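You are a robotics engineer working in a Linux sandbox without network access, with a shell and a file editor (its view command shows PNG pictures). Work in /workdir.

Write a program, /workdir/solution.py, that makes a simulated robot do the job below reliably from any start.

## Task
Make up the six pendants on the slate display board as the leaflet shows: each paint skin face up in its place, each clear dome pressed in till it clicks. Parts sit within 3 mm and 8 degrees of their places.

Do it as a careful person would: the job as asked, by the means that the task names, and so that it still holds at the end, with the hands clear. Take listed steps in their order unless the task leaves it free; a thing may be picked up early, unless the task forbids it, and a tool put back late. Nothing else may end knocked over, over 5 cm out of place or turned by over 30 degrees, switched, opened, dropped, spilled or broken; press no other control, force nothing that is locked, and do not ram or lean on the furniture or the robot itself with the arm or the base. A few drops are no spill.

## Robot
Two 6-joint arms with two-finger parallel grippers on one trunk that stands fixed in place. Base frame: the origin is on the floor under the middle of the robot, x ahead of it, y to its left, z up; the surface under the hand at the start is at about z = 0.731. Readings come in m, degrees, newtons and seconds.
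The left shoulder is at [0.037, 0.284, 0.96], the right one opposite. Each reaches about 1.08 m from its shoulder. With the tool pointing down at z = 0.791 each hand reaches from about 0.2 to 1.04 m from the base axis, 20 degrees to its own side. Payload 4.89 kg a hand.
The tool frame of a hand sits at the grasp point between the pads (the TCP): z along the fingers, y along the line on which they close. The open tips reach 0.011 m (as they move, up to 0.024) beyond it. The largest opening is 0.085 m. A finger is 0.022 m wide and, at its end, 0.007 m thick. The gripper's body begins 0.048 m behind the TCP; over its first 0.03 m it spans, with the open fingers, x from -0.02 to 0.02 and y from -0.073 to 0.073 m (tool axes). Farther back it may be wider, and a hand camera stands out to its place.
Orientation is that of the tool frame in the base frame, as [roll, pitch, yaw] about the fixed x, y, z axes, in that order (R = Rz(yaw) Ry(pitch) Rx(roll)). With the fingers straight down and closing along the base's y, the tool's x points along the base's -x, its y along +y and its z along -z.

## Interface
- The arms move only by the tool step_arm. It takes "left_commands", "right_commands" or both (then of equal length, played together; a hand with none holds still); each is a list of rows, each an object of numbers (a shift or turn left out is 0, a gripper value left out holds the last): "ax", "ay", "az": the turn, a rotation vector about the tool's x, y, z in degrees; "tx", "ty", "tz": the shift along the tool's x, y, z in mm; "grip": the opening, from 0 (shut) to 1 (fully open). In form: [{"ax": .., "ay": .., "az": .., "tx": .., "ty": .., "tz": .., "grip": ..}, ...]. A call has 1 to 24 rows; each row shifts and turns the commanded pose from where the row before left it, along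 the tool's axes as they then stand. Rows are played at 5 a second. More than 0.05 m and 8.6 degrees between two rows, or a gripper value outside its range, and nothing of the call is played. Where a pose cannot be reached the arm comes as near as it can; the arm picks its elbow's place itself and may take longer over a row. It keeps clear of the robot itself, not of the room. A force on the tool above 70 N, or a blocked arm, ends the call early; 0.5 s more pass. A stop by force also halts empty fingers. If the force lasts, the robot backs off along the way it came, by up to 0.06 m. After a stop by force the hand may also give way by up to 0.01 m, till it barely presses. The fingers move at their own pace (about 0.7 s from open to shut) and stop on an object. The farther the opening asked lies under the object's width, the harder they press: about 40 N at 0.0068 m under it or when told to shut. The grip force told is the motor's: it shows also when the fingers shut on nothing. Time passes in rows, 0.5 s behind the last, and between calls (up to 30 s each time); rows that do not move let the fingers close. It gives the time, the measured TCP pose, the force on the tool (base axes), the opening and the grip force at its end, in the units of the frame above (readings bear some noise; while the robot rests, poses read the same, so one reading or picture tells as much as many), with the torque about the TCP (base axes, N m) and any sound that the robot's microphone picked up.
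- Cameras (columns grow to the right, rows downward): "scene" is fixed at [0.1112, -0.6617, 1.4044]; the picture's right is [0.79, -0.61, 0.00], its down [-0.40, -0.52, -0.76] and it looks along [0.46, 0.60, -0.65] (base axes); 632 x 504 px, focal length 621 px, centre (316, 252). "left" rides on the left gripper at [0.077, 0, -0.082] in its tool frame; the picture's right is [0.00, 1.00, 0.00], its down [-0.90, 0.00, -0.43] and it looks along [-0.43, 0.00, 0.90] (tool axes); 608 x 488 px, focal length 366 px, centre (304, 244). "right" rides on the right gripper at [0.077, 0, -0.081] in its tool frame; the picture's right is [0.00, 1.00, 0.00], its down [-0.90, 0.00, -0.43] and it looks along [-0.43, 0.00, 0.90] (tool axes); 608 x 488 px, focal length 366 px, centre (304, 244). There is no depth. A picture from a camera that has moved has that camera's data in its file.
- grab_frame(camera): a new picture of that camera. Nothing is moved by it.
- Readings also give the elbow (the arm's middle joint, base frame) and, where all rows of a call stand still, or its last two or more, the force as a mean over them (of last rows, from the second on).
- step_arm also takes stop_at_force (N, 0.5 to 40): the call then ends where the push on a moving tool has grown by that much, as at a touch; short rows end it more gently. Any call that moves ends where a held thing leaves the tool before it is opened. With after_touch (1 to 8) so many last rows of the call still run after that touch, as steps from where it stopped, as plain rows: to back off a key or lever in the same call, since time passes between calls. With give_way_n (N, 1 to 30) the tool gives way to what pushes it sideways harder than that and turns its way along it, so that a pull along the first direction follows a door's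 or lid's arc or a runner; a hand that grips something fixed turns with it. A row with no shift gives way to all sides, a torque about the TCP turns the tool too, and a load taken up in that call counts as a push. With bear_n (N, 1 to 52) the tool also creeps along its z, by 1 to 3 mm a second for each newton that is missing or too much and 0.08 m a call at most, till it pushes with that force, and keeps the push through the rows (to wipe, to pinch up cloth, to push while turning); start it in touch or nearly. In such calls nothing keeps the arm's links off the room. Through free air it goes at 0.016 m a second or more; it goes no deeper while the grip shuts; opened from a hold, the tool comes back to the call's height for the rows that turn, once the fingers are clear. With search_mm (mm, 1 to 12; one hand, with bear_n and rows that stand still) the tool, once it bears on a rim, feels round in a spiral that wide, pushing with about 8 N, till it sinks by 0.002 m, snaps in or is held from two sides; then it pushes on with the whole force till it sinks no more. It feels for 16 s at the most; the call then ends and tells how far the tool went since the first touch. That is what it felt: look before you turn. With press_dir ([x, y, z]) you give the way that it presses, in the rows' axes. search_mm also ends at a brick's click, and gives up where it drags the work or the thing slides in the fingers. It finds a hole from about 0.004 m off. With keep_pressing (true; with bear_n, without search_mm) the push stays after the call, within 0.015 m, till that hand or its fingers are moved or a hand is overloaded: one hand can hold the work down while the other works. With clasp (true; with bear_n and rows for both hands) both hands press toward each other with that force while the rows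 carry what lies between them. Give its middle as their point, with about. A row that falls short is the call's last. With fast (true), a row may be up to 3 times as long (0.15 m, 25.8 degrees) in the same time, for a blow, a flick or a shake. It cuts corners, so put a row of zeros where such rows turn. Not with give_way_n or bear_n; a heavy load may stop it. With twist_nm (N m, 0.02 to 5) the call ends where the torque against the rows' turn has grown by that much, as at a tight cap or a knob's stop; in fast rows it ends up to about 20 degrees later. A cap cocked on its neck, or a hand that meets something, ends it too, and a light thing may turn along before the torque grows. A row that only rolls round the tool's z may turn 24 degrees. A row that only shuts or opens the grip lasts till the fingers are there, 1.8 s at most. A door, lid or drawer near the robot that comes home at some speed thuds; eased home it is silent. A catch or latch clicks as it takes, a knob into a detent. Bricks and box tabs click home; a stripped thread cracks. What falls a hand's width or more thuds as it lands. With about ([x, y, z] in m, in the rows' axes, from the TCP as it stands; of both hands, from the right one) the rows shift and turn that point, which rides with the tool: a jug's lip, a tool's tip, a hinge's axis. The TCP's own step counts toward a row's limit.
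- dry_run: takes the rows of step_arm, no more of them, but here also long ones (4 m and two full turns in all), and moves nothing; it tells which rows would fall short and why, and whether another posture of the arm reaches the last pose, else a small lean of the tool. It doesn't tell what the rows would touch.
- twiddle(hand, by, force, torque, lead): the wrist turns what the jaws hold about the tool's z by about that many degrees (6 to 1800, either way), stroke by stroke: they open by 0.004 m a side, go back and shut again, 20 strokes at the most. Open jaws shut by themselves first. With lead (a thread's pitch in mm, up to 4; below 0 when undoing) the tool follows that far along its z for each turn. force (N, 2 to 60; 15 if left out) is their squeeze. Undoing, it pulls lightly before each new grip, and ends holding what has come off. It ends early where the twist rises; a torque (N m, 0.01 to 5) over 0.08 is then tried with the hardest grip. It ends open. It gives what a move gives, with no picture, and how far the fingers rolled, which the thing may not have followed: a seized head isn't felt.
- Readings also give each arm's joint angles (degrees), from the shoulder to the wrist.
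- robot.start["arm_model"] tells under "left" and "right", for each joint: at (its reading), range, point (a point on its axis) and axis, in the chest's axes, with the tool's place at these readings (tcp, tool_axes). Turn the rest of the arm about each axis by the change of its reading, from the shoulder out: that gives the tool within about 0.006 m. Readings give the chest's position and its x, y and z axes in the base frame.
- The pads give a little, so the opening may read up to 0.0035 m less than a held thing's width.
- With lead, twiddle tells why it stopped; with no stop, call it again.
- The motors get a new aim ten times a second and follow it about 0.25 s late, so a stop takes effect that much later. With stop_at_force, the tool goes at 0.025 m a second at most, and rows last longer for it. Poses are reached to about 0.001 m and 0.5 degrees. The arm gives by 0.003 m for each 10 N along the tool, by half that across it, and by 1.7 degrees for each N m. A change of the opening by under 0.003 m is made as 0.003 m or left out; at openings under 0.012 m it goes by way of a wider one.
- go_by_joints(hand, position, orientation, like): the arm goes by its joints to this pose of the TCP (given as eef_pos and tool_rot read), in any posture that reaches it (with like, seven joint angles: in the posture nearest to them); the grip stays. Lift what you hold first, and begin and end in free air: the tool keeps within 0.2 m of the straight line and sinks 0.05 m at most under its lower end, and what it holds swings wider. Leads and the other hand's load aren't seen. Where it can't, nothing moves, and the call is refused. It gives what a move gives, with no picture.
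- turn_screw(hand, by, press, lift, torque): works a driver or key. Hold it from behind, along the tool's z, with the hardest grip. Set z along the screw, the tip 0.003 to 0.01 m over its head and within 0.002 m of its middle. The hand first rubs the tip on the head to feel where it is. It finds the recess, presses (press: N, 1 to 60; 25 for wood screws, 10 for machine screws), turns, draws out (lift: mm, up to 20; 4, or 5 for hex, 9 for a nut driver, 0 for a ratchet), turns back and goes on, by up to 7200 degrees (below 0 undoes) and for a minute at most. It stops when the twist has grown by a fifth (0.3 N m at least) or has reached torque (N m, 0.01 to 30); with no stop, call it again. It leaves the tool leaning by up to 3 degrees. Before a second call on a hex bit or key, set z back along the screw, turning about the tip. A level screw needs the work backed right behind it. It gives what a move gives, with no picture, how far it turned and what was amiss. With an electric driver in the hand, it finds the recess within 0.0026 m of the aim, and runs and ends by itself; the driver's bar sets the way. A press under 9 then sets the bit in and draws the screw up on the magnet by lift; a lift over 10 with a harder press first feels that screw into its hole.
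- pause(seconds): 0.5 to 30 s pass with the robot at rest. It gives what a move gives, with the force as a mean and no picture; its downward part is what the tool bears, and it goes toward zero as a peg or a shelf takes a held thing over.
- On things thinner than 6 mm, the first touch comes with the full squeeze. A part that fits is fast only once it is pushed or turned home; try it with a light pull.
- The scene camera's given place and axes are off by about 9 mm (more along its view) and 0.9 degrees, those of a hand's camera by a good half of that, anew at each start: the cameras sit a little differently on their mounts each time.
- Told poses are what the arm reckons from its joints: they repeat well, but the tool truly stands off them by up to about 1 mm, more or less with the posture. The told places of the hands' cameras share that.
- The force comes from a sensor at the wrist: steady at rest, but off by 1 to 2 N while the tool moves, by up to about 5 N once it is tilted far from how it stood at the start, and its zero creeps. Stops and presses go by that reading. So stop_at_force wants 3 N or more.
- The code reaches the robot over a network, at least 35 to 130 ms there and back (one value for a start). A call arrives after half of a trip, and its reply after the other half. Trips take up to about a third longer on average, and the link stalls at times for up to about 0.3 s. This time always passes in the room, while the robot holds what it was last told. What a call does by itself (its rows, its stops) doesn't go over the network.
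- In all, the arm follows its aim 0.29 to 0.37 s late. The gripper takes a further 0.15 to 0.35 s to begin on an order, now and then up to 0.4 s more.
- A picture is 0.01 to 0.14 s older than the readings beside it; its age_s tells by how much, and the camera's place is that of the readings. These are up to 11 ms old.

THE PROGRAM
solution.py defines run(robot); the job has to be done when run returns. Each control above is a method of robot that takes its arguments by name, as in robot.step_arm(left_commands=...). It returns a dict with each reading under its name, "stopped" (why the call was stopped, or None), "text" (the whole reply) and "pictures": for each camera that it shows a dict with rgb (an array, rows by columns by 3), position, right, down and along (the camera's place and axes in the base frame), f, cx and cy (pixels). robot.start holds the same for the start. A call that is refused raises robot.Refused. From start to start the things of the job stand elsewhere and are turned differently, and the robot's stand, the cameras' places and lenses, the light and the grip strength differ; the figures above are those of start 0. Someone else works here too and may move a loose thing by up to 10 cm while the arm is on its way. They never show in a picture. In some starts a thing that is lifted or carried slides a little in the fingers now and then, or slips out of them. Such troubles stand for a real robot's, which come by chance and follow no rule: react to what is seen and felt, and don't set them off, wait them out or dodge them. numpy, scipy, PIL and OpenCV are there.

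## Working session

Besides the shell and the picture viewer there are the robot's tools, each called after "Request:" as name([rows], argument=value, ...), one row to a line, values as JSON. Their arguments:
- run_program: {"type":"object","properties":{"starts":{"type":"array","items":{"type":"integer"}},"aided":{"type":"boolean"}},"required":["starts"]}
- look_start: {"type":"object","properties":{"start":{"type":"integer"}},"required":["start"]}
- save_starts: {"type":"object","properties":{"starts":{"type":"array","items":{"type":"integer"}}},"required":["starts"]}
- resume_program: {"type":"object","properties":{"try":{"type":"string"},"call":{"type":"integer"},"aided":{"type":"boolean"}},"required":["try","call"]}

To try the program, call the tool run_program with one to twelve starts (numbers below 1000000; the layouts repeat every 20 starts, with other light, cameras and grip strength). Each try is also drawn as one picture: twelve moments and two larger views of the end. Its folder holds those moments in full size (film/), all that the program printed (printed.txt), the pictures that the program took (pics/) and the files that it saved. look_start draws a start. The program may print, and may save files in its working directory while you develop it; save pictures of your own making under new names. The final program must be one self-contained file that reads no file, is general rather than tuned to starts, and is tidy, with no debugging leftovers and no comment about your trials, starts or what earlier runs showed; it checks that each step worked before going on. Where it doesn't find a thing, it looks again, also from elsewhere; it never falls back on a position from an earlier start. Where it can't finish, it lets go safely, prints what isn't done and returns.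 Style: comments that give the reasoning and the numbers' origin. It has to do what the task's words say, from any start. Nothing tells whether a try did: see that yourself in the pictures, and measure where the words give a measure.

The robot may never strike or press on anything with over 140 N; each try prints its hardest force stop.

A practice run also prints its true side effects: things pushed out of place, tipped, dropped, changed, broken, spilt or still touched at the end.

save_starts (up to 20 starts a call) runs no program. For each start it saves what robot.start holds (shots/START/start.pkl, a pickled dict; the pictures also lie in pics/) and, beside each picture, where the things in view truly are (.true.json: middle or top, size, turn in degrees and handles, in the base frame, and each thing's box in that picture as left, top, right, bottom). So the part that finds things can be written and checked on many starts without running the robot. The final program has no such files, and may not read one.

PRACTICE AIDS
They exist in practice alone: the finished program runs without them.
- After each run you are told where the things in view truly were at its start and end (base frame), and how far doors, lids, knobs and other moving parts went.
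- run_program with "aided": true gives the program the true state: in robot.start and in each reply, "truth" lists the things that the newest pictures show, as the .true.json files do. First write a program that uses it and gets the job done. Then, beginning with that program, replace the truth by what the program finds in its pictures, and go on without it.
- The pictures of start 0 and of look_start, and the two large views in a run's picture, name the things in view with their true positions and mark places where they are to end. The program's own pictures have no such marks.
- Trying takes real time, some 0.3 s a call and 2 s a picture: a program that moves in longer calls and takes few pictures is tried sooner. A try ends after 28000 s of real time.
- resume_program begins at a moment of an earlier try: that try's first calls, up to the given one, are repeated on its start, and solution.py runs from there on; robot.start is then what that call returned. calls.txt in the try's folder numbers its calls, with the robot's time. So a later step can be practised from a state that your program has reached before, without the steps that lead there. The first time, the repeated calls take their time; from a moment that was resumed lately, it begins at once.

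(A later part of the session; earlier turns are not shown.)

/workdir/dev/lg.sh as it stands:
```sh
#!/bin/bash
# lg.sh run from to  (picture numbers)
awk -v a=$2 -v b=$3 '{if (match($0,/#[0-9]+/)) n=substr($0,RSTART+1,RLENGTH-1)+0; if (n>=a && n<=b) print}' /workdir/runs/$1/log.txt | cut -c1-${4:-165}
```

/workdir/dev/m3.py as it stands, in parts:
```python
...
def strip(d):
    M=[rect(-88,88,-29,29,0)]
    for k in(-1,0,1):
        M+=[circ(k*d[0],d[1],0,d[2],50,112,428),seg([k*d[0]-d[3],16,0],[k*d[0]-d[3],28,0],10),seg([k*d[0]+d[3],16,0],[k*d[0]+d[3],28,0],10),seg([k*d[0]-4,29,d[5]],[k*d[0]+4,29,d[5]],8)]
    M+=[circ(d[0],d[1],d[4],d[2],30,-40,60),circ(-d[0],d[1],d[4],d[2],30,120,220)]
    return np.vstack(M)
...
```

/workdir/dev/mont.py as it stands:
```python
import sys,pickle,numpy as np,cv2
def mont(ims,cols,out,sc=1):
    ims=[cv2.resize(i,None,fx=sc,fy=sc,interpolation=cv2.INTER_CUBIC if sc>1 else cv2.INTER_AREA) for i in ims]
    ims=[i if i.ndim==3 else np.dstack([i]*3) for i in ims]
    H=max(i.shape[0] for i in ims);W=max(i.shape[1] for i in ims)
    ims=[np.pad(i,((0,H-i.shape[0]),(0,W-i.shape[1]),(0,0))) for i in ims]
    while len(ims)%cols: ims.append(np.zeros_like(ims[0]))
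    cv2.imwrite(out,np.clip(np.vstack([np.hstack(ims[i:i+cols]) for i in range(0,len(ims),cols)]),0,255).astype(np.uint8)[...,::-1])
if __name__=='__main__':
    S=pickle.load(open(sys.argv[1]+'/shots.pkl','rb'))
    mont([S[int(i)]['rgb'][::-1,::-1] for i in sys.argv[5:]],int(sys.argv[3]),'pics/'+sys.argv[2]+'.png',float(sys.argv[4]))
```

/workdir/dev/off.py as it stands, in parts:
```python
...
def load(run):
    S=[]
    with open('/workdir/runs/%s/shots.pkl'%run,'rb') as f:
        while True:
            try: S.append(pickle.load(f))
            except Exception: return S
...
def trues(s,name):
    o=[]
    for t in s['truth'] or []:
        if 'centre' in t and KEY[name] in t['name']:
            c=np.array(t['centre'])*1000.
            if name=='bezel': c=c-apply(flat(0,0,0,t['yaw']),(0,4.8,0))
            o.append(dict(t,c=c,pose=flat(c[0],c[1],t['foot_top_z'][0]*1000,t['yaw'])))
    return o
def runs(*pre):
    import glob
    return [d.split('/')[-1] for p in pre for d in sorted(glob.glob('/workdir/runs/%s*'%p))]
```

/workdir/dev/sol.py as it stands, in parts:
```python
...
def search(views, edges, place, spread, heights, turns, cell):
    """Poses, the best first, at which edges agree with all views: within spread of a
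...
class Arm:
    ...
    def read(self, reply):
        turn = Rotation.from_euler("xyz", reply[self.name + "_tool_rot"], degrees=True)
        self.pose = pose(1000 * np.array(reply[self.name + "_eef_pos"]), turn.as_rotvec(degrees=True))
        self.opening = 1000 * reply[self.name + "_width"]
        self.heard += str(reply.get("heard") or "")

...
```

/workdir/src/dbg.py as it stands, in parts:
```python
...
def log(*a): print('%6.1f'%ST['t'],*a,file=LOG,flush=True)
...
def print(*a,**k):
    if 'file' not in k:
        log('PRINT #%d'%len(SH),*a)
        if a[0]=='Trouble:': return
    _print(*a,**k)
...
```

View /workdir/pics/m.png

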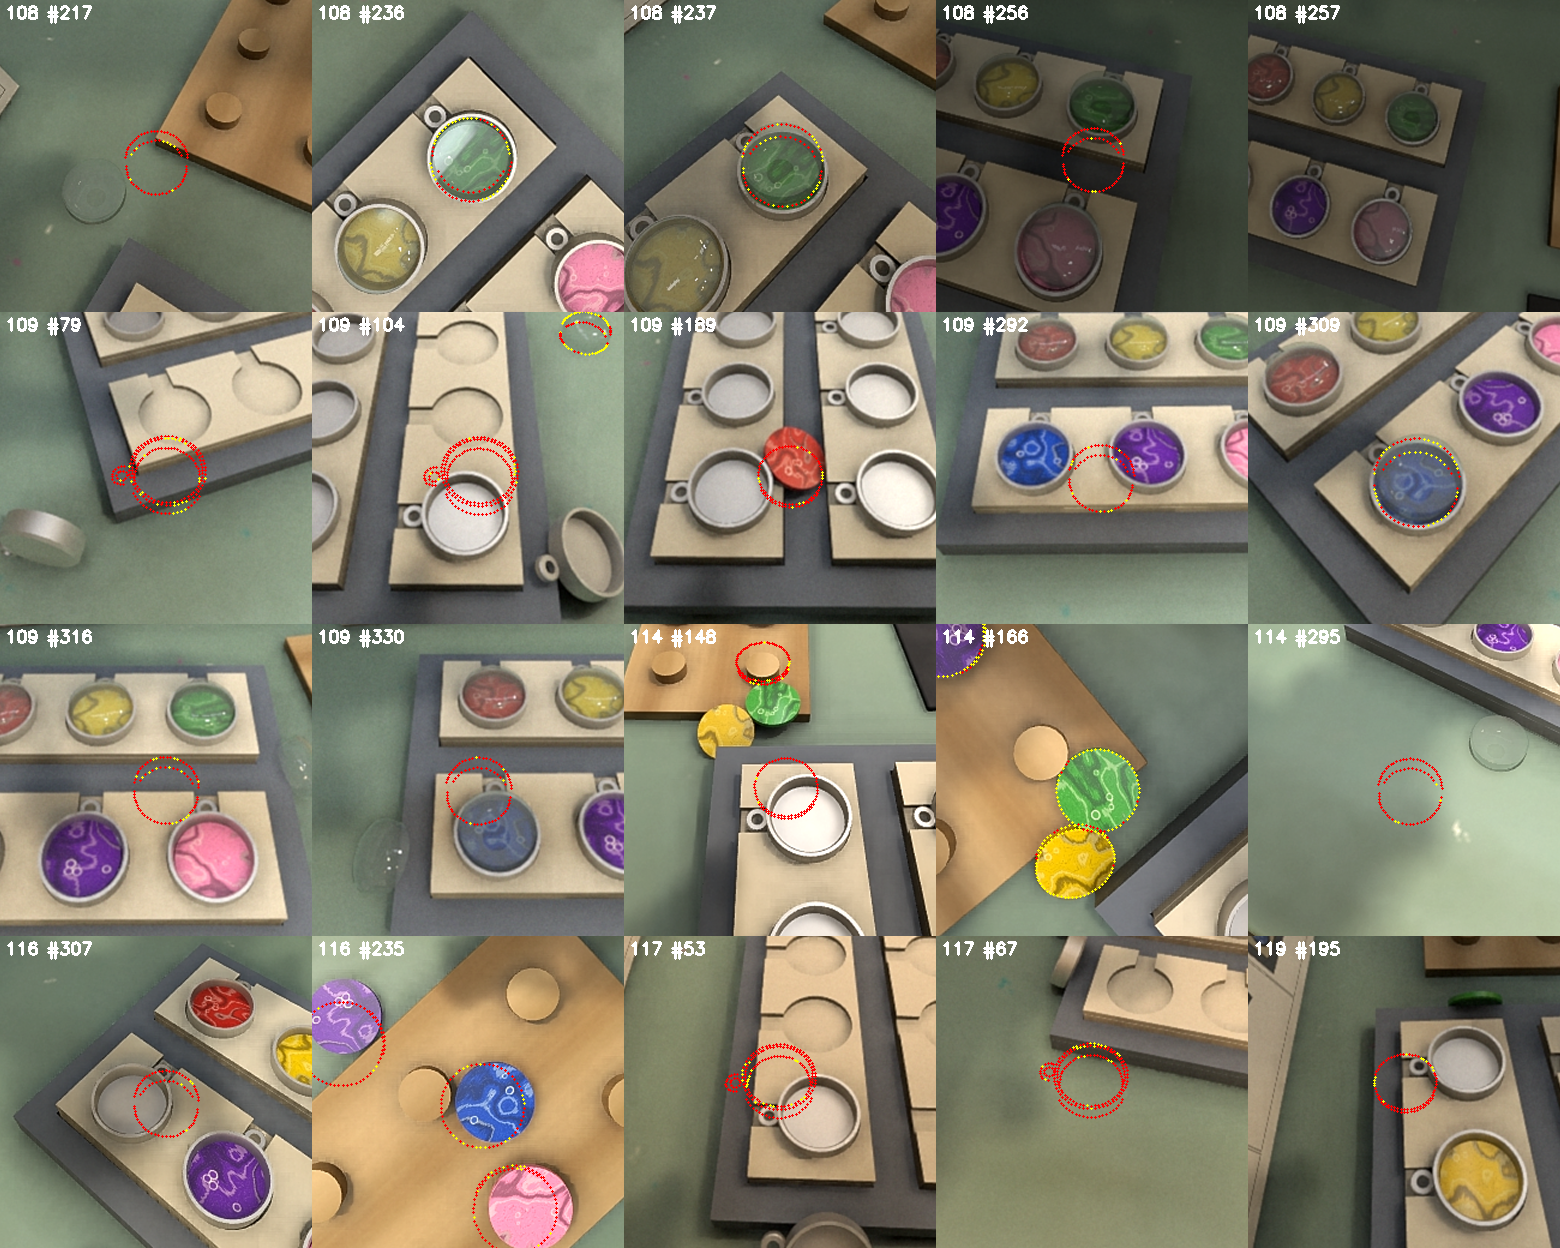

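```bash
cd /workdir/dev && cat > t35.py <<'EOF'
from off import *
import re
for r in runs('017'):
    S=load(r);L=open('/workdir/runs/%s/log.txt'%r).read().split('\n');o=[]
    for k,l in enumerate(L):
        if 'slipped out' in l:
            j=int(re.search(r'#(\d+)',l)[1]);inj=any('INJECT' in a for a in L[k-3:k])
            nm=[s['held'][0] for s in S[:j] if s['held']][-1]
            ex=[a for a in L[k+1:k+12] if 'examine' in a or 'PRINT' in a or 'True' in a and ('sits' in a or 'press' in a)]
            m=ex and re.search(r'\(\S+ \S+ (\S+) y\S+ t(\S+)\) level (.)',ex[0])
            t=ex and re.search(r' t(\d+)$',ex[0].strip())
            o.append('%s%s#%d:%s'%('' if inj else 'NAT ',nm[:3],j,'z%.0f t%.0f%s'%(float(m[1])-S[j]['z'],float(m[2]),'/'+t[1] if t else '') if m else ex[0][7:12] if ex else '?'))
    print(r[-3:],'  '.join(o))
    seen={}
    for i,s in enumerate(S):
        for n in ('skin','bezel','dome','strip'):
            for t in trues(s,n):
                if t['tilt']>42: seen.setdefault((t['name'][:12],round(t['tilt']/10)*10),i)
    print('     steep',seen)
EOF
python t35.py; ./lg.sh 017_start116 0 50 150 | grep -v "survey z" | head -12; ./lg.sh 017_start116 50 100 130 | grep -v "lower touch\| pick \|find"
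```

```text
108 str#27:z9 t20/20  str#37:z15 t2/2  bez#70:z27 t0/0  bez#81:z31 t18/18  bez#97:z10 t38/37  bez#122:z10 t34/34  ski#139:z32 t20/19  ski#166:z0 t0/0  ski#191:z0 t0/0  dom#202:z0 t0  dom#216:z5 t0  dom#255:PRINT  dom#262:z6 t0  dom#271:z4 t15
     steep {}
109 str#27:z18 t0/0  str#38:z22 t3/7  bez#56:z0 t0/0  NAT bez#67:z0 t0/0  bez#78:PRINT  bez#86:sits   bez#92:z0 t0/0  bez#103:z9 t31/31  ski#188:PRINT  ski#195:z0 t0/0  ski#206:z0 t0/0  ski#218:sits   ski#231:z31 t15/15  ski#248:sits   dom#254:z27 t0/0  dom#268:z35 t1  dom#282:z0 t0  dom#291:PRINT  NAT dom#303:z0 t0  dom#315:PRINT  dom#329:PRINT
     steep {('pendant beze', 90): 78}
114 NAT str#27:z1 t0/0  str#31:z1 t0/0  str#65:z19 t0/0  bez#90:z27 t0/0  bez#108:z0 t0/0  bez#119:z29 t2/18  ski#147:z7 t20/20  ski#199:z25 t24/24  ski#276:z27 t0/0  dom#294:z7 t1  NAT dom#393:z6 t0  dom#442:z6 t0/0
     steep {}
116 str#51:z15 t2/7  NAT str#118:z1 t0/0  NAT str#122:z10 t16/17  NAT bez#138:z0 t0/0  bez#170:z11 t33/33  ski#205:z16 t18/17  ski#274:z0 t0/0  ski#285:z2 t0/0  dom#306:PRINT  NAT dom#358:z7 t0  dom#407:z0 t0  dom#416:z0 t0/0  dom#425:z28 t30
     steep {('green paint ', 180): 122, ('clear dome', 180): 312, ('clear dome', 160): 392}
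117 str#34:z-1 t0/0  bez#52:PRINT  bez#66:PRINT  bez#81:z27 t0/0  ski#422:z34 t0/0  dom#471:z-0 t0  dom#480:z27 t0  dom#491:z35 t1  dom#531:z27 t28
     steep {('pendant beze', 70): 66, ('pendant beze', 80): 531, ('pendant beze', 90): 535}
119 str#27:z18 t0/0  NAT str#38:z25 t4/5  str#49:z18 t0/0  bez#76:z-0 t0/0  bez#87:z27 t0/0  bez#113:z27 t0/0  NAT bez#128:z-0 t0/0  ski#145:z25 t23/24  ski#166:z33 t23/21  ski#194:z36 t49/70  ski#409:z36 t1/0  ski#435:z16 t19/18  dom#451:z-0 t0  dom#461:press  dom#475:z-0 t0
     steep {('green paint ', 70): 194}
  80.8 PRINT #15 Trouble: the views of the skin rest do not agree
 126.0 lower touch True tips 5.9
 127.7 calibrate right [ 2.65  3.85  1.87 -0.22 -0.38  0.34] on skin rest (758.1 -86.5 740.6 y73.6 t0.4) 
 154.4 PRINT #30 Trouble: the views of the strip do not agree
 182.2 PRINT #38 Trouble: the views of the strip do not agree
 225.4 lower touch True tips 19.8
 227.0 calibrate left [ 7.36  2.04  6.19 -0.29 -0.03  0.14] on board (750.7 183.2 742.1 y72.7 t0.2) TRUE d(0.7 1.2) foot741 y-107 t0
 256.0 find === upper strip try 1 #47 (589.3 308.2 746.1 y52.9 t0.5)
 263.1 examine #48 (596.0 300.6 741.7 y52.7 t0.2) level True TRUE d(0.0 0.6) foot741 y53 t0
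 263.1 pick left cost 26.9 open 68 tool (565.6 260.7 767.2 y-127.3 t0.2) -> (803.5 218.9 779.3 y72.6 t0.0)
 273.4 lower touch False tips 9.7
 277.6 picked #50 (596.2 300.4 741.7 y52.7 t0.1) 0.90 (596.0 300.4 741.7 y52.5 t0.1) 0.93 TRUE d(1.0 0.4) foot741 y53 t0
 277.6 picked #50 (596.2 300.4 741.7 y52.7 t0.1) 0.90 (596.0 300.4 741.7 y52.5 t0.1) 0.93 TRUE d(1.0 0.4) foot741 y53 t0
 277.6 INJECT strip
 281.2 read None injected F[-0.5, 0.0, 0.0]
 282.9 PRINT #51 Trouble: the part has slipped out
 287.4 examine #52 (624.4 266.9 755.1 y129.9 t2.5) level False TRUE d(0.4 0.9) foot741 y130 t7
 306.0 picked #54 (625.3 265.3 755.3 y129.9 t2.9) 0.35 (625.8 264.8 755.3 y129.8 t3.1) 0.28 TRUE d(0.8 -1.2) foot741 y130 t7
 311.5 hold #55 w58.4 at [ 0.18  0.05 23.06] d [0.28 0.05 2.92] rot [-0.23 -0.98 -0.21] sc 0.30 0.50
 319.3 lay_down LAID (907.9 624.4 740.6 y120.0 t0.0)
 327.6 PRINT #59 Trouble: the part is no longer where it was seen
 343.8 examine #60 (977.2 484.3 742.7 y6.5 t0.4) level True TRUE d(0.2 1.3) foot741 y7 t0
 361.5 picked #62 (976.6 483.5 742.6 y6.5 t0.3) 0.96 (976.8 483.3 742.6 y6.5 t0.3) 0.93 TRUE d(-0.2 0.3) foot741 y7 t0
 366.4 hold #63 w58.1 at [ 4.46 -0.35 26.98] d [ 0.02 -0.11  0.36] rot [0.21 0.14 0.02] sc 0.93 0.93
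 366.4 locate_holder #63 (749.5 183.1 740.6 y-107.0 t0.3) 0.93 TRUE d(-0.5 1.1) foot741 y-107 t0
 382.0 locate_holder #64 (750.7 183.7 741.5 y-107.4 t0.3) 0.91 TRUE d(0.7 1.7) foot741 y-107 t0
 382.0 sits False #65 [ 0.04 -0.39  1.86 -0.16  0.33  0.32] 0.00 TRUE d(0.5 0.8) foot754 y-107 t0
 382.0 PRINT #66 Trouble: the part does not sit in its seat
 387.0 examine #67 (788.6 171.6 755.1 y-107.1 t0.3) level True TRUE d(0.6 0.6) foot754 y-107 t0
 393.6 locate_holder #68 (750.4 183.5 741.3 y-107.4 t0.3) 0.86 TRUE d(0.4 1.5) foot741 y-107 t0
 393.6 sits True #69 [-0.04 -0.31  1.45 -0.03  0.27  0.25] 0.00 TRUE d(0.3 0.7) foot754 y-107 t0
 399.5 examine #71 (907.1 625.7 742.5 y119.0 t0.6) level True TRUE d(0.1 1.7) foot741 y119 t0
 414.6 picked #73 (906.6 625.4 742.4 y119.0 t0.2) 0.95 (907.2 625.5 742.4 y118.8 t0.2) 0.94 TRUE d(0.2 0.5) foot741 y119 t0
 420.5 hold #74 w58.1 at [-1.12 -0.01 26.39] d [-0.9  -0.05 -0.35] rot [ 0.12 -0.23 -0.03] sc 0.95 0.95
 420.5 locate_holder #74 (752.6 182.1 740.6 y-107.4 t0.1) 0.93 TRUE d(2.6 0.1) foot741 y-107 t0
 469.2 locate_holder #75 (750.8 183.0 741.3 y-107.3 t0.6) 0.80 TRUE d(0.8 1.0) foot741 y-107 t0
 469.2 sits False #76 [-0.47  0.28  2.1   0.    0.3  -0.15] 0.00 TRUE d(0.0 1.2) foot754 y-107 t0
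 469.2 PRINT #77 Trouble: the part does not sit in its seat
 474.2 examine #78 (713.0 194.9 756.4 y-107.4 t0.3) level True TRUE d(-0.0 0.9) foot754 y-107 t0
 481.4 locate_holder #79 (750.7 182.8 741.4 y-107.3 t0.5) 0.81 TRUE d(0.7 0.8) foot741 y-107 t0
 481.4 sits False #80 [-0.46  0.29  1.84  0.04  0.46 -0.07] 0.00 TRUE d(-0.1 1.0) foot754 y-107 t0
 495.0 picked #82 (713.0 194.4 755.4 y-107.5 t0.3) 0.94 (712.6 194.4 755.3 y-107.5 t0.2) 0.95 TRUE d(0.6 0.4) foot754 y-107 t0
 497.5 hold #83 w58.4 at [-0.27 -0.23 25.68] d [-0.17 -0.15  0.22] rot [-0.02 -0.    0.03] sc 0.94 0.94
 497.5 locate_holder #83 (751.8 183.5 740.7 y-107.4 t0.3) 0.93 TRUE d(1.8 1.5) foot741 y-107 t0
 517.1 locate_holder #84 (751.6 185.8 740.1 y-107.4 t0.6) 0.65 TRUE d(1.6 3.8) foot741 y-107 t0
 517.1 sits False #85 [-0.58  0.16  1.99  0.13  0.44  0.11] 0.00 TRUE d(0.7 1.4) foot754 y-107 t0
 517.1 PRINT #86 Trouble: the part does not sit in its seat
 527.3 PRINT #89 Trouble: the part is no longer where it was seen
 535.6 examine #90 (712.8 195.2 755.9 y-107.1 t0.1) level True TRUE d(0.8 1.2) foot754 y-107 t0
 542.6 locate_holder #91 (751.9 185.6 739.8 y-107.4 t0.4) 0.74 TRUE d(1.9 3.6) foot741 y-107 t0
 542.6 sits False #92 [-0.52  0.09  1.85  0.06  0.21  0.21] 0.00 TRUE d(0.8 1.1) foot754 y-107 t0
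 556.9 picked #94 (712.8 194.3 755.4 y-107.2 t0.2) 0.95 (713.1 194.0 755.4 y-107.3 t0.3) 0.95 TRUE d(1.1 0.0) foot755 y-107 t0
 559.4 hold #95 w58.1 at [ 0.19 -0.05 25.62] d [-0.12  0.13  0.18] rot [ 0.03  0.05 -0.03] sc 0.95 0.95
 559.4 locate_holder #95 (749.6 181.2 740.5 y-107.4 t0.4) 0.64 TRUE d(-0.4 -0.8) foot741 y-107 t0
 588.5 locate_holder #96 (750.7 182.9 741.1 y-107.3 t0.7) 0.82 TRUE d(0.7 0.9) foot741 y-107 t0
 588.5 sits False #97 [-0.36  0.31  2.6  -0.14 -0.37  0.12] 0.00 TRUE d(0.9 0.0) foot754 y-107 t0
 588.5 PRINT #98 Trouble: the part does not sit in its seat
 593.5 examine #99 (712.9 195.3 755.8 y-107.4 t0.5) level True TRUE d(0.9 0.3) foot754 y-107 t0
 600.7 locate_holder #100 (751.7 185.7 740.0 y-107.4 t0.6) 0.68 TRUE d(1.7 3.7) foot741 y-107 t0
```

```bash
cd /workdir; ls; wc -l src/*.py; cat src/p1.py
```

```text
dev
pics
runs
shots
solution.py
src
start0
   72 src/dbg.py
   25 src/dbg_survey.py
  190 src/p1.py
  253 src/p2.py
  351 src/p3.py
  316 src/p4.py
  515 src/p5.py
   23 src/x_drop.py
   15 src/x_pairs.py
    7 src/x_probe.py
 1767 total
"""Make up the six pendants on the slate display board.

The hands map the table with their cameras, calibrate those on a thing of known
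shape, and then follow the leaflet: strips, bezels, paint skins, domes. Each part
goes through one loop: find it, measure it, grip it, measure it in the fingers,
seat it by feel, and look whether it sits. What goes wrong on the way only sends
the part round that loop again.

Lengths are in mm, angles in degrees and forces in N. A pose is a 4 x 4 matrix,
in the base frame unless said otherwise.
"""
import itertools
import operator

import cv2
import numpy as np
from numpy.linalg import inv, norm
from scipy import ndimage
from scipy.spatial.transform import Rotation


# ------------------------------------------------------------------ geometry

def pose(at=(0, 0, 0), turn=(0, 0, 0)):
    """The pose with this origin and this rotation vector."""
    matrix = np.eye(4)
    matrix[:3, :3] = cv2.Rodrigues(np.radians(np.asarray(turn, float)))[0]
    matrix[:3, 3] = at
    return matrix


def flat(x, y, z, yaw=0):
    return pose((x, y, z), (0, 0, yaw))


def raised(where, height):
    return pose((0, 0, height)) @ where


def apply(where, points):
    return np.asarray(points, float) @ where[:3, :3].T + where[:3, 3]


def offset(start, end):
    """Shift and rotation vector from one pose to another, in the axes of the first."""
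    step = inv(start) @ end
    return np.r_[step[:3, 3], Rotation.from_matrix(step[:3, :3]).as_rotvec(degrees=True)]


def nudged(where, step):
    """The reverse of offset."""
    return where @ pose(step[:3], step[3:])


def apart(one, other):
    """Distance between two poses as seen from above."""
    return norm(one[:2, 3] - other[:2, 3])


def yaw_of(where):
    return np.degrees(np.arctan2(-where[0, 1], where[1, 1]))


def tilt_of(where):
    return np.degrees(np.arccos(min(1.0, abs(where[2, 2]))))


def wrapped(angle):
    return (angle + 180) % 360 - 180


def unit(vectors):
    return vectors / (norm(vectors, axis=-1, keepdims=True) + 1e-12)


# -------------------------------------------------------------------- shapes
# An edge is sampled as rows of point, tangent and facing; a sample can be seen
# from the side that it faces. A facing is given as (outward, upward).
# All sizes were measured on the kit, by fitting these edges to close pictures.

TOP, OUTSIDE, INSIDE = (0, 1), (1, -0.15), (-1, -0.15)


def line(start, end, z, facing=TOP):
    """Samples of a level straight edge, with its outside to the right."""
    start, end = np.array([*start, z], float), np.array([*end, z], float)
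    count = max(3, int(norm(end - start) / 4))
    along = unit(end - start)
    points = start + np.outer((np.arange(count) + 0.5) / count, end - start)
    faces = [along[1] * facing[0], -along[0] * facing[0], facing[1]]
    return np.c_[points, np.tile([*along, *faces], (count, 1))]


def rectangle(length, width, z, facing=TOP, y=0):
    corners = np.array([(-1, -1), (1, -1), (1, 1), (-1, 1)]) * (length / 2, width / 2) + (0, y)
    return np.vstack([line(corners[i - 1], corners[i], z, facing) for i in range(4)])


def circle(radius, z, facing=TOP, centre=(0, 0), arc=(0, 360), count=60):
    angle = np.radians(arc[0] + (arc[1] - arc[0]) * (np.arange(count) + 0.5) / count)
    cos, sin, one = np.cos(angle), np.sin(angle), np.ones(count)
    return np.c_[centre[0] + radius * cos, centre[1] + radius * sin, z * one,
                 -sin, cos, 0 * one, facing[0] * cos, facing[0] * sin, facing[1] * one]


def dome_edges(eye):
    """Clear glass shows its silhouette, which depends on where it is seen from, and the
    far side of its foot. The dome is a cylinder, 8 high, under a flattened cap."""
    sight = unit(eye - (0, 0, 6))
    across = unit(np.cross(sight, (1, 0.3, 0)))
    normals = circle(1, 0)[:, :2] @ [across, np.cross(sight, across)]
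    on_cap = normals[:, 2:] > 0
    axes = (17.3, 17.3, 0) + on_cap * (0, 0, 7)
    points = axes * unit(axes * normals) + on_cap * (0, 0, 8)
    far = np.degrees(np.arctan2(-eye[1], -eye[0]))
    return np.r_[np.c_[points, np.cross(sight, normals), np.tile(sight, (len(points), 1))],
                 circle(16, 0, arc=(far - 70, far + 70), count=16)]


def facing_edges(edges, where, eye):
    """Those samples of a thing's edges that face an eye."""
    eye = apply(inv(where), eye)
    edges = edges(eye) if callable(edges) else edges
    return edges[np.sum(edges[:, 6:] * (eye - edges[:, :3]), axis=1) > 0]


class Shape:
    """A kind of thing. Its origin lies in the middle of its foot.

    outline holds the edges, all at one height, by which it is picked out in a wide view;
    details are further edges that help to measure it.
    """

    def __init__(self, name, size, outline, *details):
        self.name, self.outline = name, outline
        self.edges = np.vstack([outline, *details]) if details else outline
        self.length, self.width, self.height = size
        self.round = self.length == self.width
        self.middle = np.array([0, 0, self.height / 2])
        if self.round:
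            rim = circle(self.width / 2, 0, count=20)[:, :2]
        else:
            rim = np.array([(-1, -1), (1, -1), (1, 1), (-1, 1)]) * size[:2] / 2
        self.hull = np.array([(x, y, z) for x, y in rim for z in (0, self.height)])

    def distance(self, points):
        """Signed distance of points, given in the shape's frame, from its solid hull."""
        above = abs(points[:, 2] - self.height / 2) - self.height / 2
        if self.round:
            beyond = np.c_[norm(points[:, :2], axis=1) - self.width / 2, above]
        else:
            beyond = np.c_[abs(points[:, :2]) - (self.length / 2, self.width / 2), above]
        return norm(np.maximum(beyond, 0), axis=1) + np.minimum(beyond.max(axis=1), 0)


# Seats in the frame of what holds them. Slots and loops point along +y.
RECESSES = [flat(0, 40, 13), flat(0, -40, 13)]
POCKETS = [flat(x, -4, 10) for x in (-58, 0, 58)]
SKIN_SEAT, DOME_SEAT = flat(0, 0, 3.5), flat(0, 0, 7.3)

BOARD = Shape("board", (210, 170, 18),
              np.vstack([rectangle(210, 170, 18)]
                        + [rectangle(177.2, 59.2, 18, y=y) for y in (40, -40)]),
              rectangle(210, 170, 0, OUTSIDE))
STRIP = Shape("strip", (176, 58, 14),
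              np.vstack([line((-88, 29), (-88, -29), 14), line((-88, -29), (88, -29), 14),
                         line((88, -29), (88, 29), 14)]
                        + [line((min(88, x + 22), 29), (max(-88, x - 22), 29), 14)
                           for x in (-87, -29, 29, 87)]
                        + [circle(20.6, 14, centre=(x, -4), arc=(112, 428), count=30)
                           for x in (-58, 0, 58)]),
              *[line((x + side, 17), (x + side, 28), 14)
                for x in (-58, 0, 58) for side in (-6.25, 6.25)])
LOOP = np.vstack([circle(5.3, 4.3, centre=(0, 24.4), arc=(-20, 200), count=12),
                  circle(2.75, 4.3, centre=(0, 24.4), count=10)])
BEZEL = Shape("bezel", (40, 40, 12), circle(20, 12), circle(18.45, 12),
              circle(17.5, 3.5, (-1, 0)), circle(20, 2, OUTSIDE))
CUP, BEZEL.edges = BEZEL.edges, np.vstack([BEZEL.edges, LOOP])
SKIN = Shape("skin", (34, 34, 4), circle(17, 3.8), circle(17, 0.6, OUTSIDE))
DOME = Shape("dome", (34.6, 34.6, 15), dome_edges)
REST = Shape("skin rest", (188, 124, 10), rectangle(188, 124, 10), rectangle(188, 124, 0, OUTSIDE))
MAT = Shape("mat", (199, 135, 6), rectangle(199, 135, 6, (-1, 0)), rectangle(199, 135, 0, (1, 0)))
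POST_HEIGHT = 19  # the skins lie on posts, this far above the table
LEAFLET_WIDTH, LEAFLET_DEPTH, LEAFLET_HEIGHT = 424, 165, 275  # a wedge that leans back by 30

# The leaflet's view from above, with the loops up: rows from the top, then from the left.
COLOURS = [("red", "yellow", "green"), ("blue", "purple", "pink")]
# Hue of each paint, and of the wooden rest, as the hand cameras show it.
HUES = {"red": 5, "yellow": 46, "green": 107, "blue": 225, "purple": 277, "pink": 347}
WOOD_HUE = 32
```

```bash
cd /workdir; cat src/p2.py
```

```text
# -------------------------------------------------------------------- vision

def tip_of(opening):
    """How far the tips stand beyond the TCP. They swing on links; fitted to touches."""
    return np.sqrt(57.5 ** 2 - (opening / 2 - 5.6) ** 2) - 33.3


def sample(image, pixels):
    """The image's values at an array of fractional (column, row) places."""
    grid = pixels.reshape(len(pixels), -1, 2).astype(np.float32)
    values = cv2.remap(image, grid, None, cv2.INTER_LINEAR)
    return values.reshape(pixels.shape[:-1] + image.shape[2:])


def greenness(logs):
    return logs[..., 1] - (logs[..., 0] + logs[..., 2]) / 2


class View:
    """One picture of a hand's camera."""

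    DARK = 20  # grey levels added before the logarithm, so that grain in the dark stays small

    def __init__(self, picture, arm):
        self.arm, self.tool, self.rgb = arm, arm.pose, picture["rgb"]
        self.told = pose(np.array(picture["position"]) * 1000)
        axes = np.transpose([picture[axis] for axis in ("right", "down", "along")])
        self.told[:3, :3] = Rotation.from_matrix(axes).as_matrix()
        self.focus = picture["f"]
        self.centre = np.array([picture["cx"], picture["cy"]]) - 0.5
        # In logarithms an edge is as strong in shadow as in light.
        self.levels = cv2.GaussianBlur(self.rgb.astype(np.float32), (0, 0), 0.7) + self.DARK
        self.logs = np.log(self.levels)
        self.grain = max(0.003, np.median(norm(np.diff(self.logs[::4], axis=1), axis=2)))
        self.clear = np.zeros(self.rgb.shape[:2], np.uint8)
        self.clear[4:-4, 4:-4] = 1
        # Boxes round each finger and its links; wider while the camera's place is unsure.
        half, tip, spare = arm.opening / 2, tip_of(arm.opening), 1 if arm.calibrated else 6
        for depth, across, along in ((11, (half, half + 9), (tip - 40, tip)),
                                     (8, (half + 5, half + 16), (tip - 42, tip - 8)),
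                                     (15, (half + 3, half + 26), (-60, tip - 42))):
            for side in (-1, 1):
                box = itertools.product((-depth - spare, depth + spare),
                                        (side * (across[0] - spare), side * (across[1] + spare)),
                                        (along[0], along[1] + spare))
                self.blank(self.clear, apply(self.tool, list(box)))

    @property
    def camera(self):
        return self.told @ self.arm.mount_error

    @property
    def eye(self):
        return self.camera[:3, 3]

    def project(self, points, camera=None):
        camera = self.camera if camera is None else camera
        local = (points - camera[:3, 3]) @ camera[:3, :3]
        return self.centre + self.focus * local[..., :2] / np.maximum(local[..., 2:], 5)

    def blank(self, mask, points):
        """Strike the convex hull of these points from a mask."""
        cv2.fillConvexPoly(mask, cv2.convexHull(np.int32(np.round(self.project(points)))), 0)

    def without(self, things):
        """This view with these things masked, for measuring what lies behind them."""
        other = object.__new__(View)
        other.__dict__.update(self.__dict__)
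        mask = np.ones_like(self.clear)
        for thing in things:
            self.blank(mask, apply(thing.pose, thing.shape.hull))
        other.clear = self.clear & cv2.erode(mask, np.ones((7, 7), np.uint8))
        return other

    def shows(self, points):
        return sample(self.clear, self.project(points)) > 0

    def slid(self, where, rise):
        """A pose moved along the line of sight, so that it shows at the same place."""
        sight = self.eye - where[:3, 3]
        return pose(sight * rise / sight[2]) @ where

    def colour(self, where, radius, z):
        """Median colour on a disc about a pose's axis: hue, saturation and logarithms."""
        points = apply(where, np.vstack([circle(radius * share, z, count=30)[:, :3]
                                         for share in (0.3, 0.6, 0.8, 1)]))
        shown = self.shows(points)
        logs = np.median(sample(self.logs, self.project(points[shown | ~shown.any()])), axis=0)
        rgb = np.maximum(np.exp(logs) - self.DARK, 1)
        hue, saturation, _ = cv2.cvtColor(rgb[None, None], cv2.COLOR_RGB2HSV)[0, 0]
        return hue, saturation, logs


class Trace:
    """Where a view shows the edges that are expected at a pose.

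    slide lets the whole pattern shift by so many pixels first, which keeps
    single samples from settling on a parallel edge. window is how far, in
    pixels, each sample then looks for itself.
    """

    STEP = 0.5  # pixels between the samples across an edge

    def __init__(self, view, edges, where, window=0.7, slide=0):
        edges = facing_edges(edges, where, view.eye)
        points = apply(where, edges[:, :3])
        used = view.shows(points) if len(edges) else np.zeros(0, bool)
        self.view, self.points = view, edges[used, :3]
        self.share, self.score = used.sum() / max(1, len(edges)), 0.0
        self.usable = used.sum() >= 8
        if not self.usable:
            return
        pixels = view.project(points[used])
        along = unit(view.project(apply(where, self.points + 0.1 * edges[used, 3:6])) - pixels)
        self.normals = along[:, ::-1] * (1, -1)
        reach = np.ceil(slide + 2 * window + 2)
        across = np.arange(-reach, reach + 0.1, self.STEP)
        patch = sample(view.levels, pixels[:, None, None]
                       + across[:, None, None] * self.normals[:, None, None]
                       + np.array([-1.5, 0, 1.5])[:, None] * along[:, None, None])
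        patch /= patch.mean(axis=(1, 2), keepdims=True)
        profile = patch.mean(axis=2)
        slope = norm(profile[:, 2:] - profile[:, :-2], axis=2) + 1e-9
        sideways = norm(patch[:, 1:-1, 2] - patch[:, 1:-1, 0], axis=2) / 3
        across = across[1:-1]
        # An edge counts fully once it stands clear of the grain and runs the right way.
        merit = slope ** 2 / (slope ** 2 + view.grain ** 2 + 4 * sideways ** 2)
        rows, expected = np.arange(len(pixels)), np.zeros(len(pixels))
        if slide:
            ridge = merit * (slope / ndimage.maximum_filter1d(slope, 7, axis=1)) ** 2
            shifts = np.mgrid[-slide:slide + 1, -slide:slide + 1].reshape(2, -1).T
            moves = shifts[norm(shifts, axis=1) <= slide] @ self.normals.T
            cells = np.round((moves - across[0]) / self.STEP).astype(int)
            expected = moves[np.argmax(ridge[rows, cells].sum(axis=1))]
        crest = np.zeros(slope.shape, bool)
        crest[:, 1:-1] = (slope[:, 1:-1] >= slope[:, :-2]) & (slope[:, 1:-1] > slope[:, 2:])
        liking = crest * merit * np.exp(-0.5 * ((across - expected[:, None]) / (1.5 * window)) ** 2)
        best = np.clip(np.argmax(liking, axis=1), 1, len(across) - 2)
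        before, peak, after = (slope[rows, best + i] for i in (-1, 0, 1))
        vertex = (after - before) / np.maximum(2 * (2 * peak - before - after), 1e-9)
        found = across[best] + self.STEP * np.clip(vertex, -1, 1)
        self.targets = pixels + found[:, None] * self.normals
        self.weights = (crest * merit)[rows, best] * np.exp(-0.5 * ((found - expected) / window) ** 2)
        self.score = float(self.weights.mean())

    def misfit(self, where, camera=None):
        """Weighted distances from the edges. Errors along an edge are not independent,
        so that a view counts like 40 samples with 0.3 pixels of noise."""
        pixels = self.view.project(apply(where, self.points), camera)
        scale = np.sqrt(self.weights * min(1, 40 / len(pixels))) / 0.3
        return scale * np.sum((pixels - self.targets) * self.normals, axis=1)


def improve(residuals, values):
    """One Gauss-Newton step."""
    now = residuals(values)
    slopes = np.transpose([(residuals(values + step) - now) / 0.01
                           for step in 0.01 * np.eye(len(values))])
    return values - np.linalg.lstsq(slopes, now, rcond=None)[0]


# How far a fit may stray from its guess: shifts and turns in the thing's own axes.
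LYING = np.array([20, 20, 0.2, 0.3, 0.3, 20])
LEVEL = np.array([20, 20, 15, 0.5, 0.5, 20])
FREE = np.array([20, 20, 15, 15, 15, 20])
SCORE = operator.itemgetter(1)  # of what fit returns


def fit(views, edges, guess, leeway, slide=4):
    """The pose near a guess at which the edges lie on those of the views, and a
    score from 0 to 1: the share of them that the views bear out."""
    def placed(values):
        return guess @ pose(values[:3], (*values[3:5], 0)) @ flat(0, 0, 0, values[5])

    def sized(values):
        return placed(values) @ np.diag([1 + values[6] / 100] * 3 + [1])

    # Light and blur make things seem up to half a percent larger or smaller than they are.
    found, leeway = np.zeros(7), np.r_[leeway, 0.4]
    if callable(edges) or np.allclose(np.sum(edges[:, :3] * edges[:, 3:6], axis=1), 0):
        leeway[5] = 0.01  # rings show no turn
    for window in (2, 1.5, 1.2, 1, 0.7, 0.7):
        traces = [Trace(view, edges, sized(found), window, slide) for view in views]
        traces, slide = [trace for trace in traces if trace.usable], 0
        if not traces:
            return guess, 0.0
        found = improve(lambda values: np.concatenate(
            [trace.misfit(sized(values)) for trace in traces] + [values / leeway]), found)
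    return placed(found), np.prod([trace.score for trace in traces]) ** (1 / len(traces))


def edge_map(view, grid, cell):
    """The edges of a view, redrawn on a level grid of points. Their directions are given
    as doubled angles, so that it doesn't matter which side is the brighter."""
    pixels, height = view.project(grid), view.eye[2] - grid[0, 0, 2]
    # Beyond some 55 degrees from the vertical, things are too distorted to be matched.
    clear = sample(view.clear, pixels) * (norm(grid - view.eye, axis=2) < 1.75 * height)
    clear = cv2.erode(clear, np.ones((3, 3), np.uint8))
    blur = max(0.3, 0.5 * cell * view.focus / height)
    logs = sample(cv2.GaussianBlur(view.logs, (0, 0), blur), pixels)
    dx, dy = cv2.Scharr(logs, -1, 0, 1), cv2.Scharr(logs, -1, 1, 0)
    energy = np.sum(dx * dx + dy * dy, axis=2)
    floor = 3 * np.percentile(energy[clear > 0], 40) + 1e-6 if clear.any() else 1
    doubled = np.dstack([np.sum(dx * dx - dy * dy, axis=2), np.sum(2 * dx * dy, axis=2)])
    return np.float32(doubled * (clear / (energy + floor))[..., None])


def edge_pattern(view, edges, where, pivot, half, cell):
    """How edges at a pose would show in an edge map through the pivot, half cells round it."""
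    edges, sight = facing_edges(edges, where, view.eye), view.eye - apply(where, pivot)
    flatten = where[:3, :3].T @ np.r_[np.eye(2), [-sight[:2] / sight[2]]]
    cells = np.clip(np.round((edges[:, :3] - pivot) @ flatten / cell), -half, half).astype(int) + half
    tx, ty = unit(edges[:, 3:6] @ flatten).T
    pattern = np.zeros((2 * half + 1, 2 * half + 1, 2), np.float32)
    np.add.at(pattern, tuple(cells.T), np.c_[ty * ty - tx * tx, -2 * tx * ty] / max(1, len(edges)))
    return pattern


def search(views, edges, place, spread, heights, turns, cell):
    """Poses, the best first, at which edges agree with all views: within spread of a
    place, at any of these heights and turned in any of these ways."""
    points = facing_edges(edges, np.eye(4), (0, 0, 1000))[:, :3]
    pivot = np.array([0, 0, points[:, 2].mean()])
    half, reach = int(1.1 * norm(points - pivot, axis=1).max() / cell) + 2, int(spread / cell)
    steps = cell * np.arange(-reach - half, reach + half + 1)
    grid = np.dstack(np.broadcast_arrays(place[0] + steps[:, None], place[1] + steps, pivot[2]))
    turns = [turn @ pose(-pivot) for turn in turns]
    middle = pose((*place[:2], np.mean(heights) + pivot[2]))
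    patterns = [np.dstack([edge_pattern(view, edges, middle @ turn, pivot, half, cell)
                           for view in views]) for turn in turns]
    best, which = [], []
    for z in heights:
        seen = np.dstack([edge_map(view, grid + (0, 0, z), cell) for view in views]) / len(views)
        scores = np.array([cv2.matchTemplate(seen, pattern, cv2.TM_CCORR) for pattern in patterns])
        best.append(scores.max(axis=0))
        which.append(scores.argmax(axis=0))
    best = np.array(best)
    peaks = np.argwhere((best > 0.22) & (best == ndimage.maximum_filter(best, (5, 9, 9))))
    return [pose(grid[i + half, j + half] + (0, 0, heights[k])) @ turns[which[k][i, j]]
            for k, i, j in peaks[np.argsort(-best[tuple(peaks.T)])]]


def loop_score(views, where):
    """How well the better view shows a bezel's loop; its wall may hide it from the other."""
    return max(Trace(view, LOOP, where, 0.8, 1).score for view in views)


def turned_to_loop(views, where):
    """A bezel's pose, turned about its axis to where the views show the loop, and how well."""
    turns = (where @ flat(0, 0, 0, yaw) for yaw in range(0, 360, 3))
    return max(((turned, loop_score(views, turned)) for turned in turns), key=SCORE)
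```

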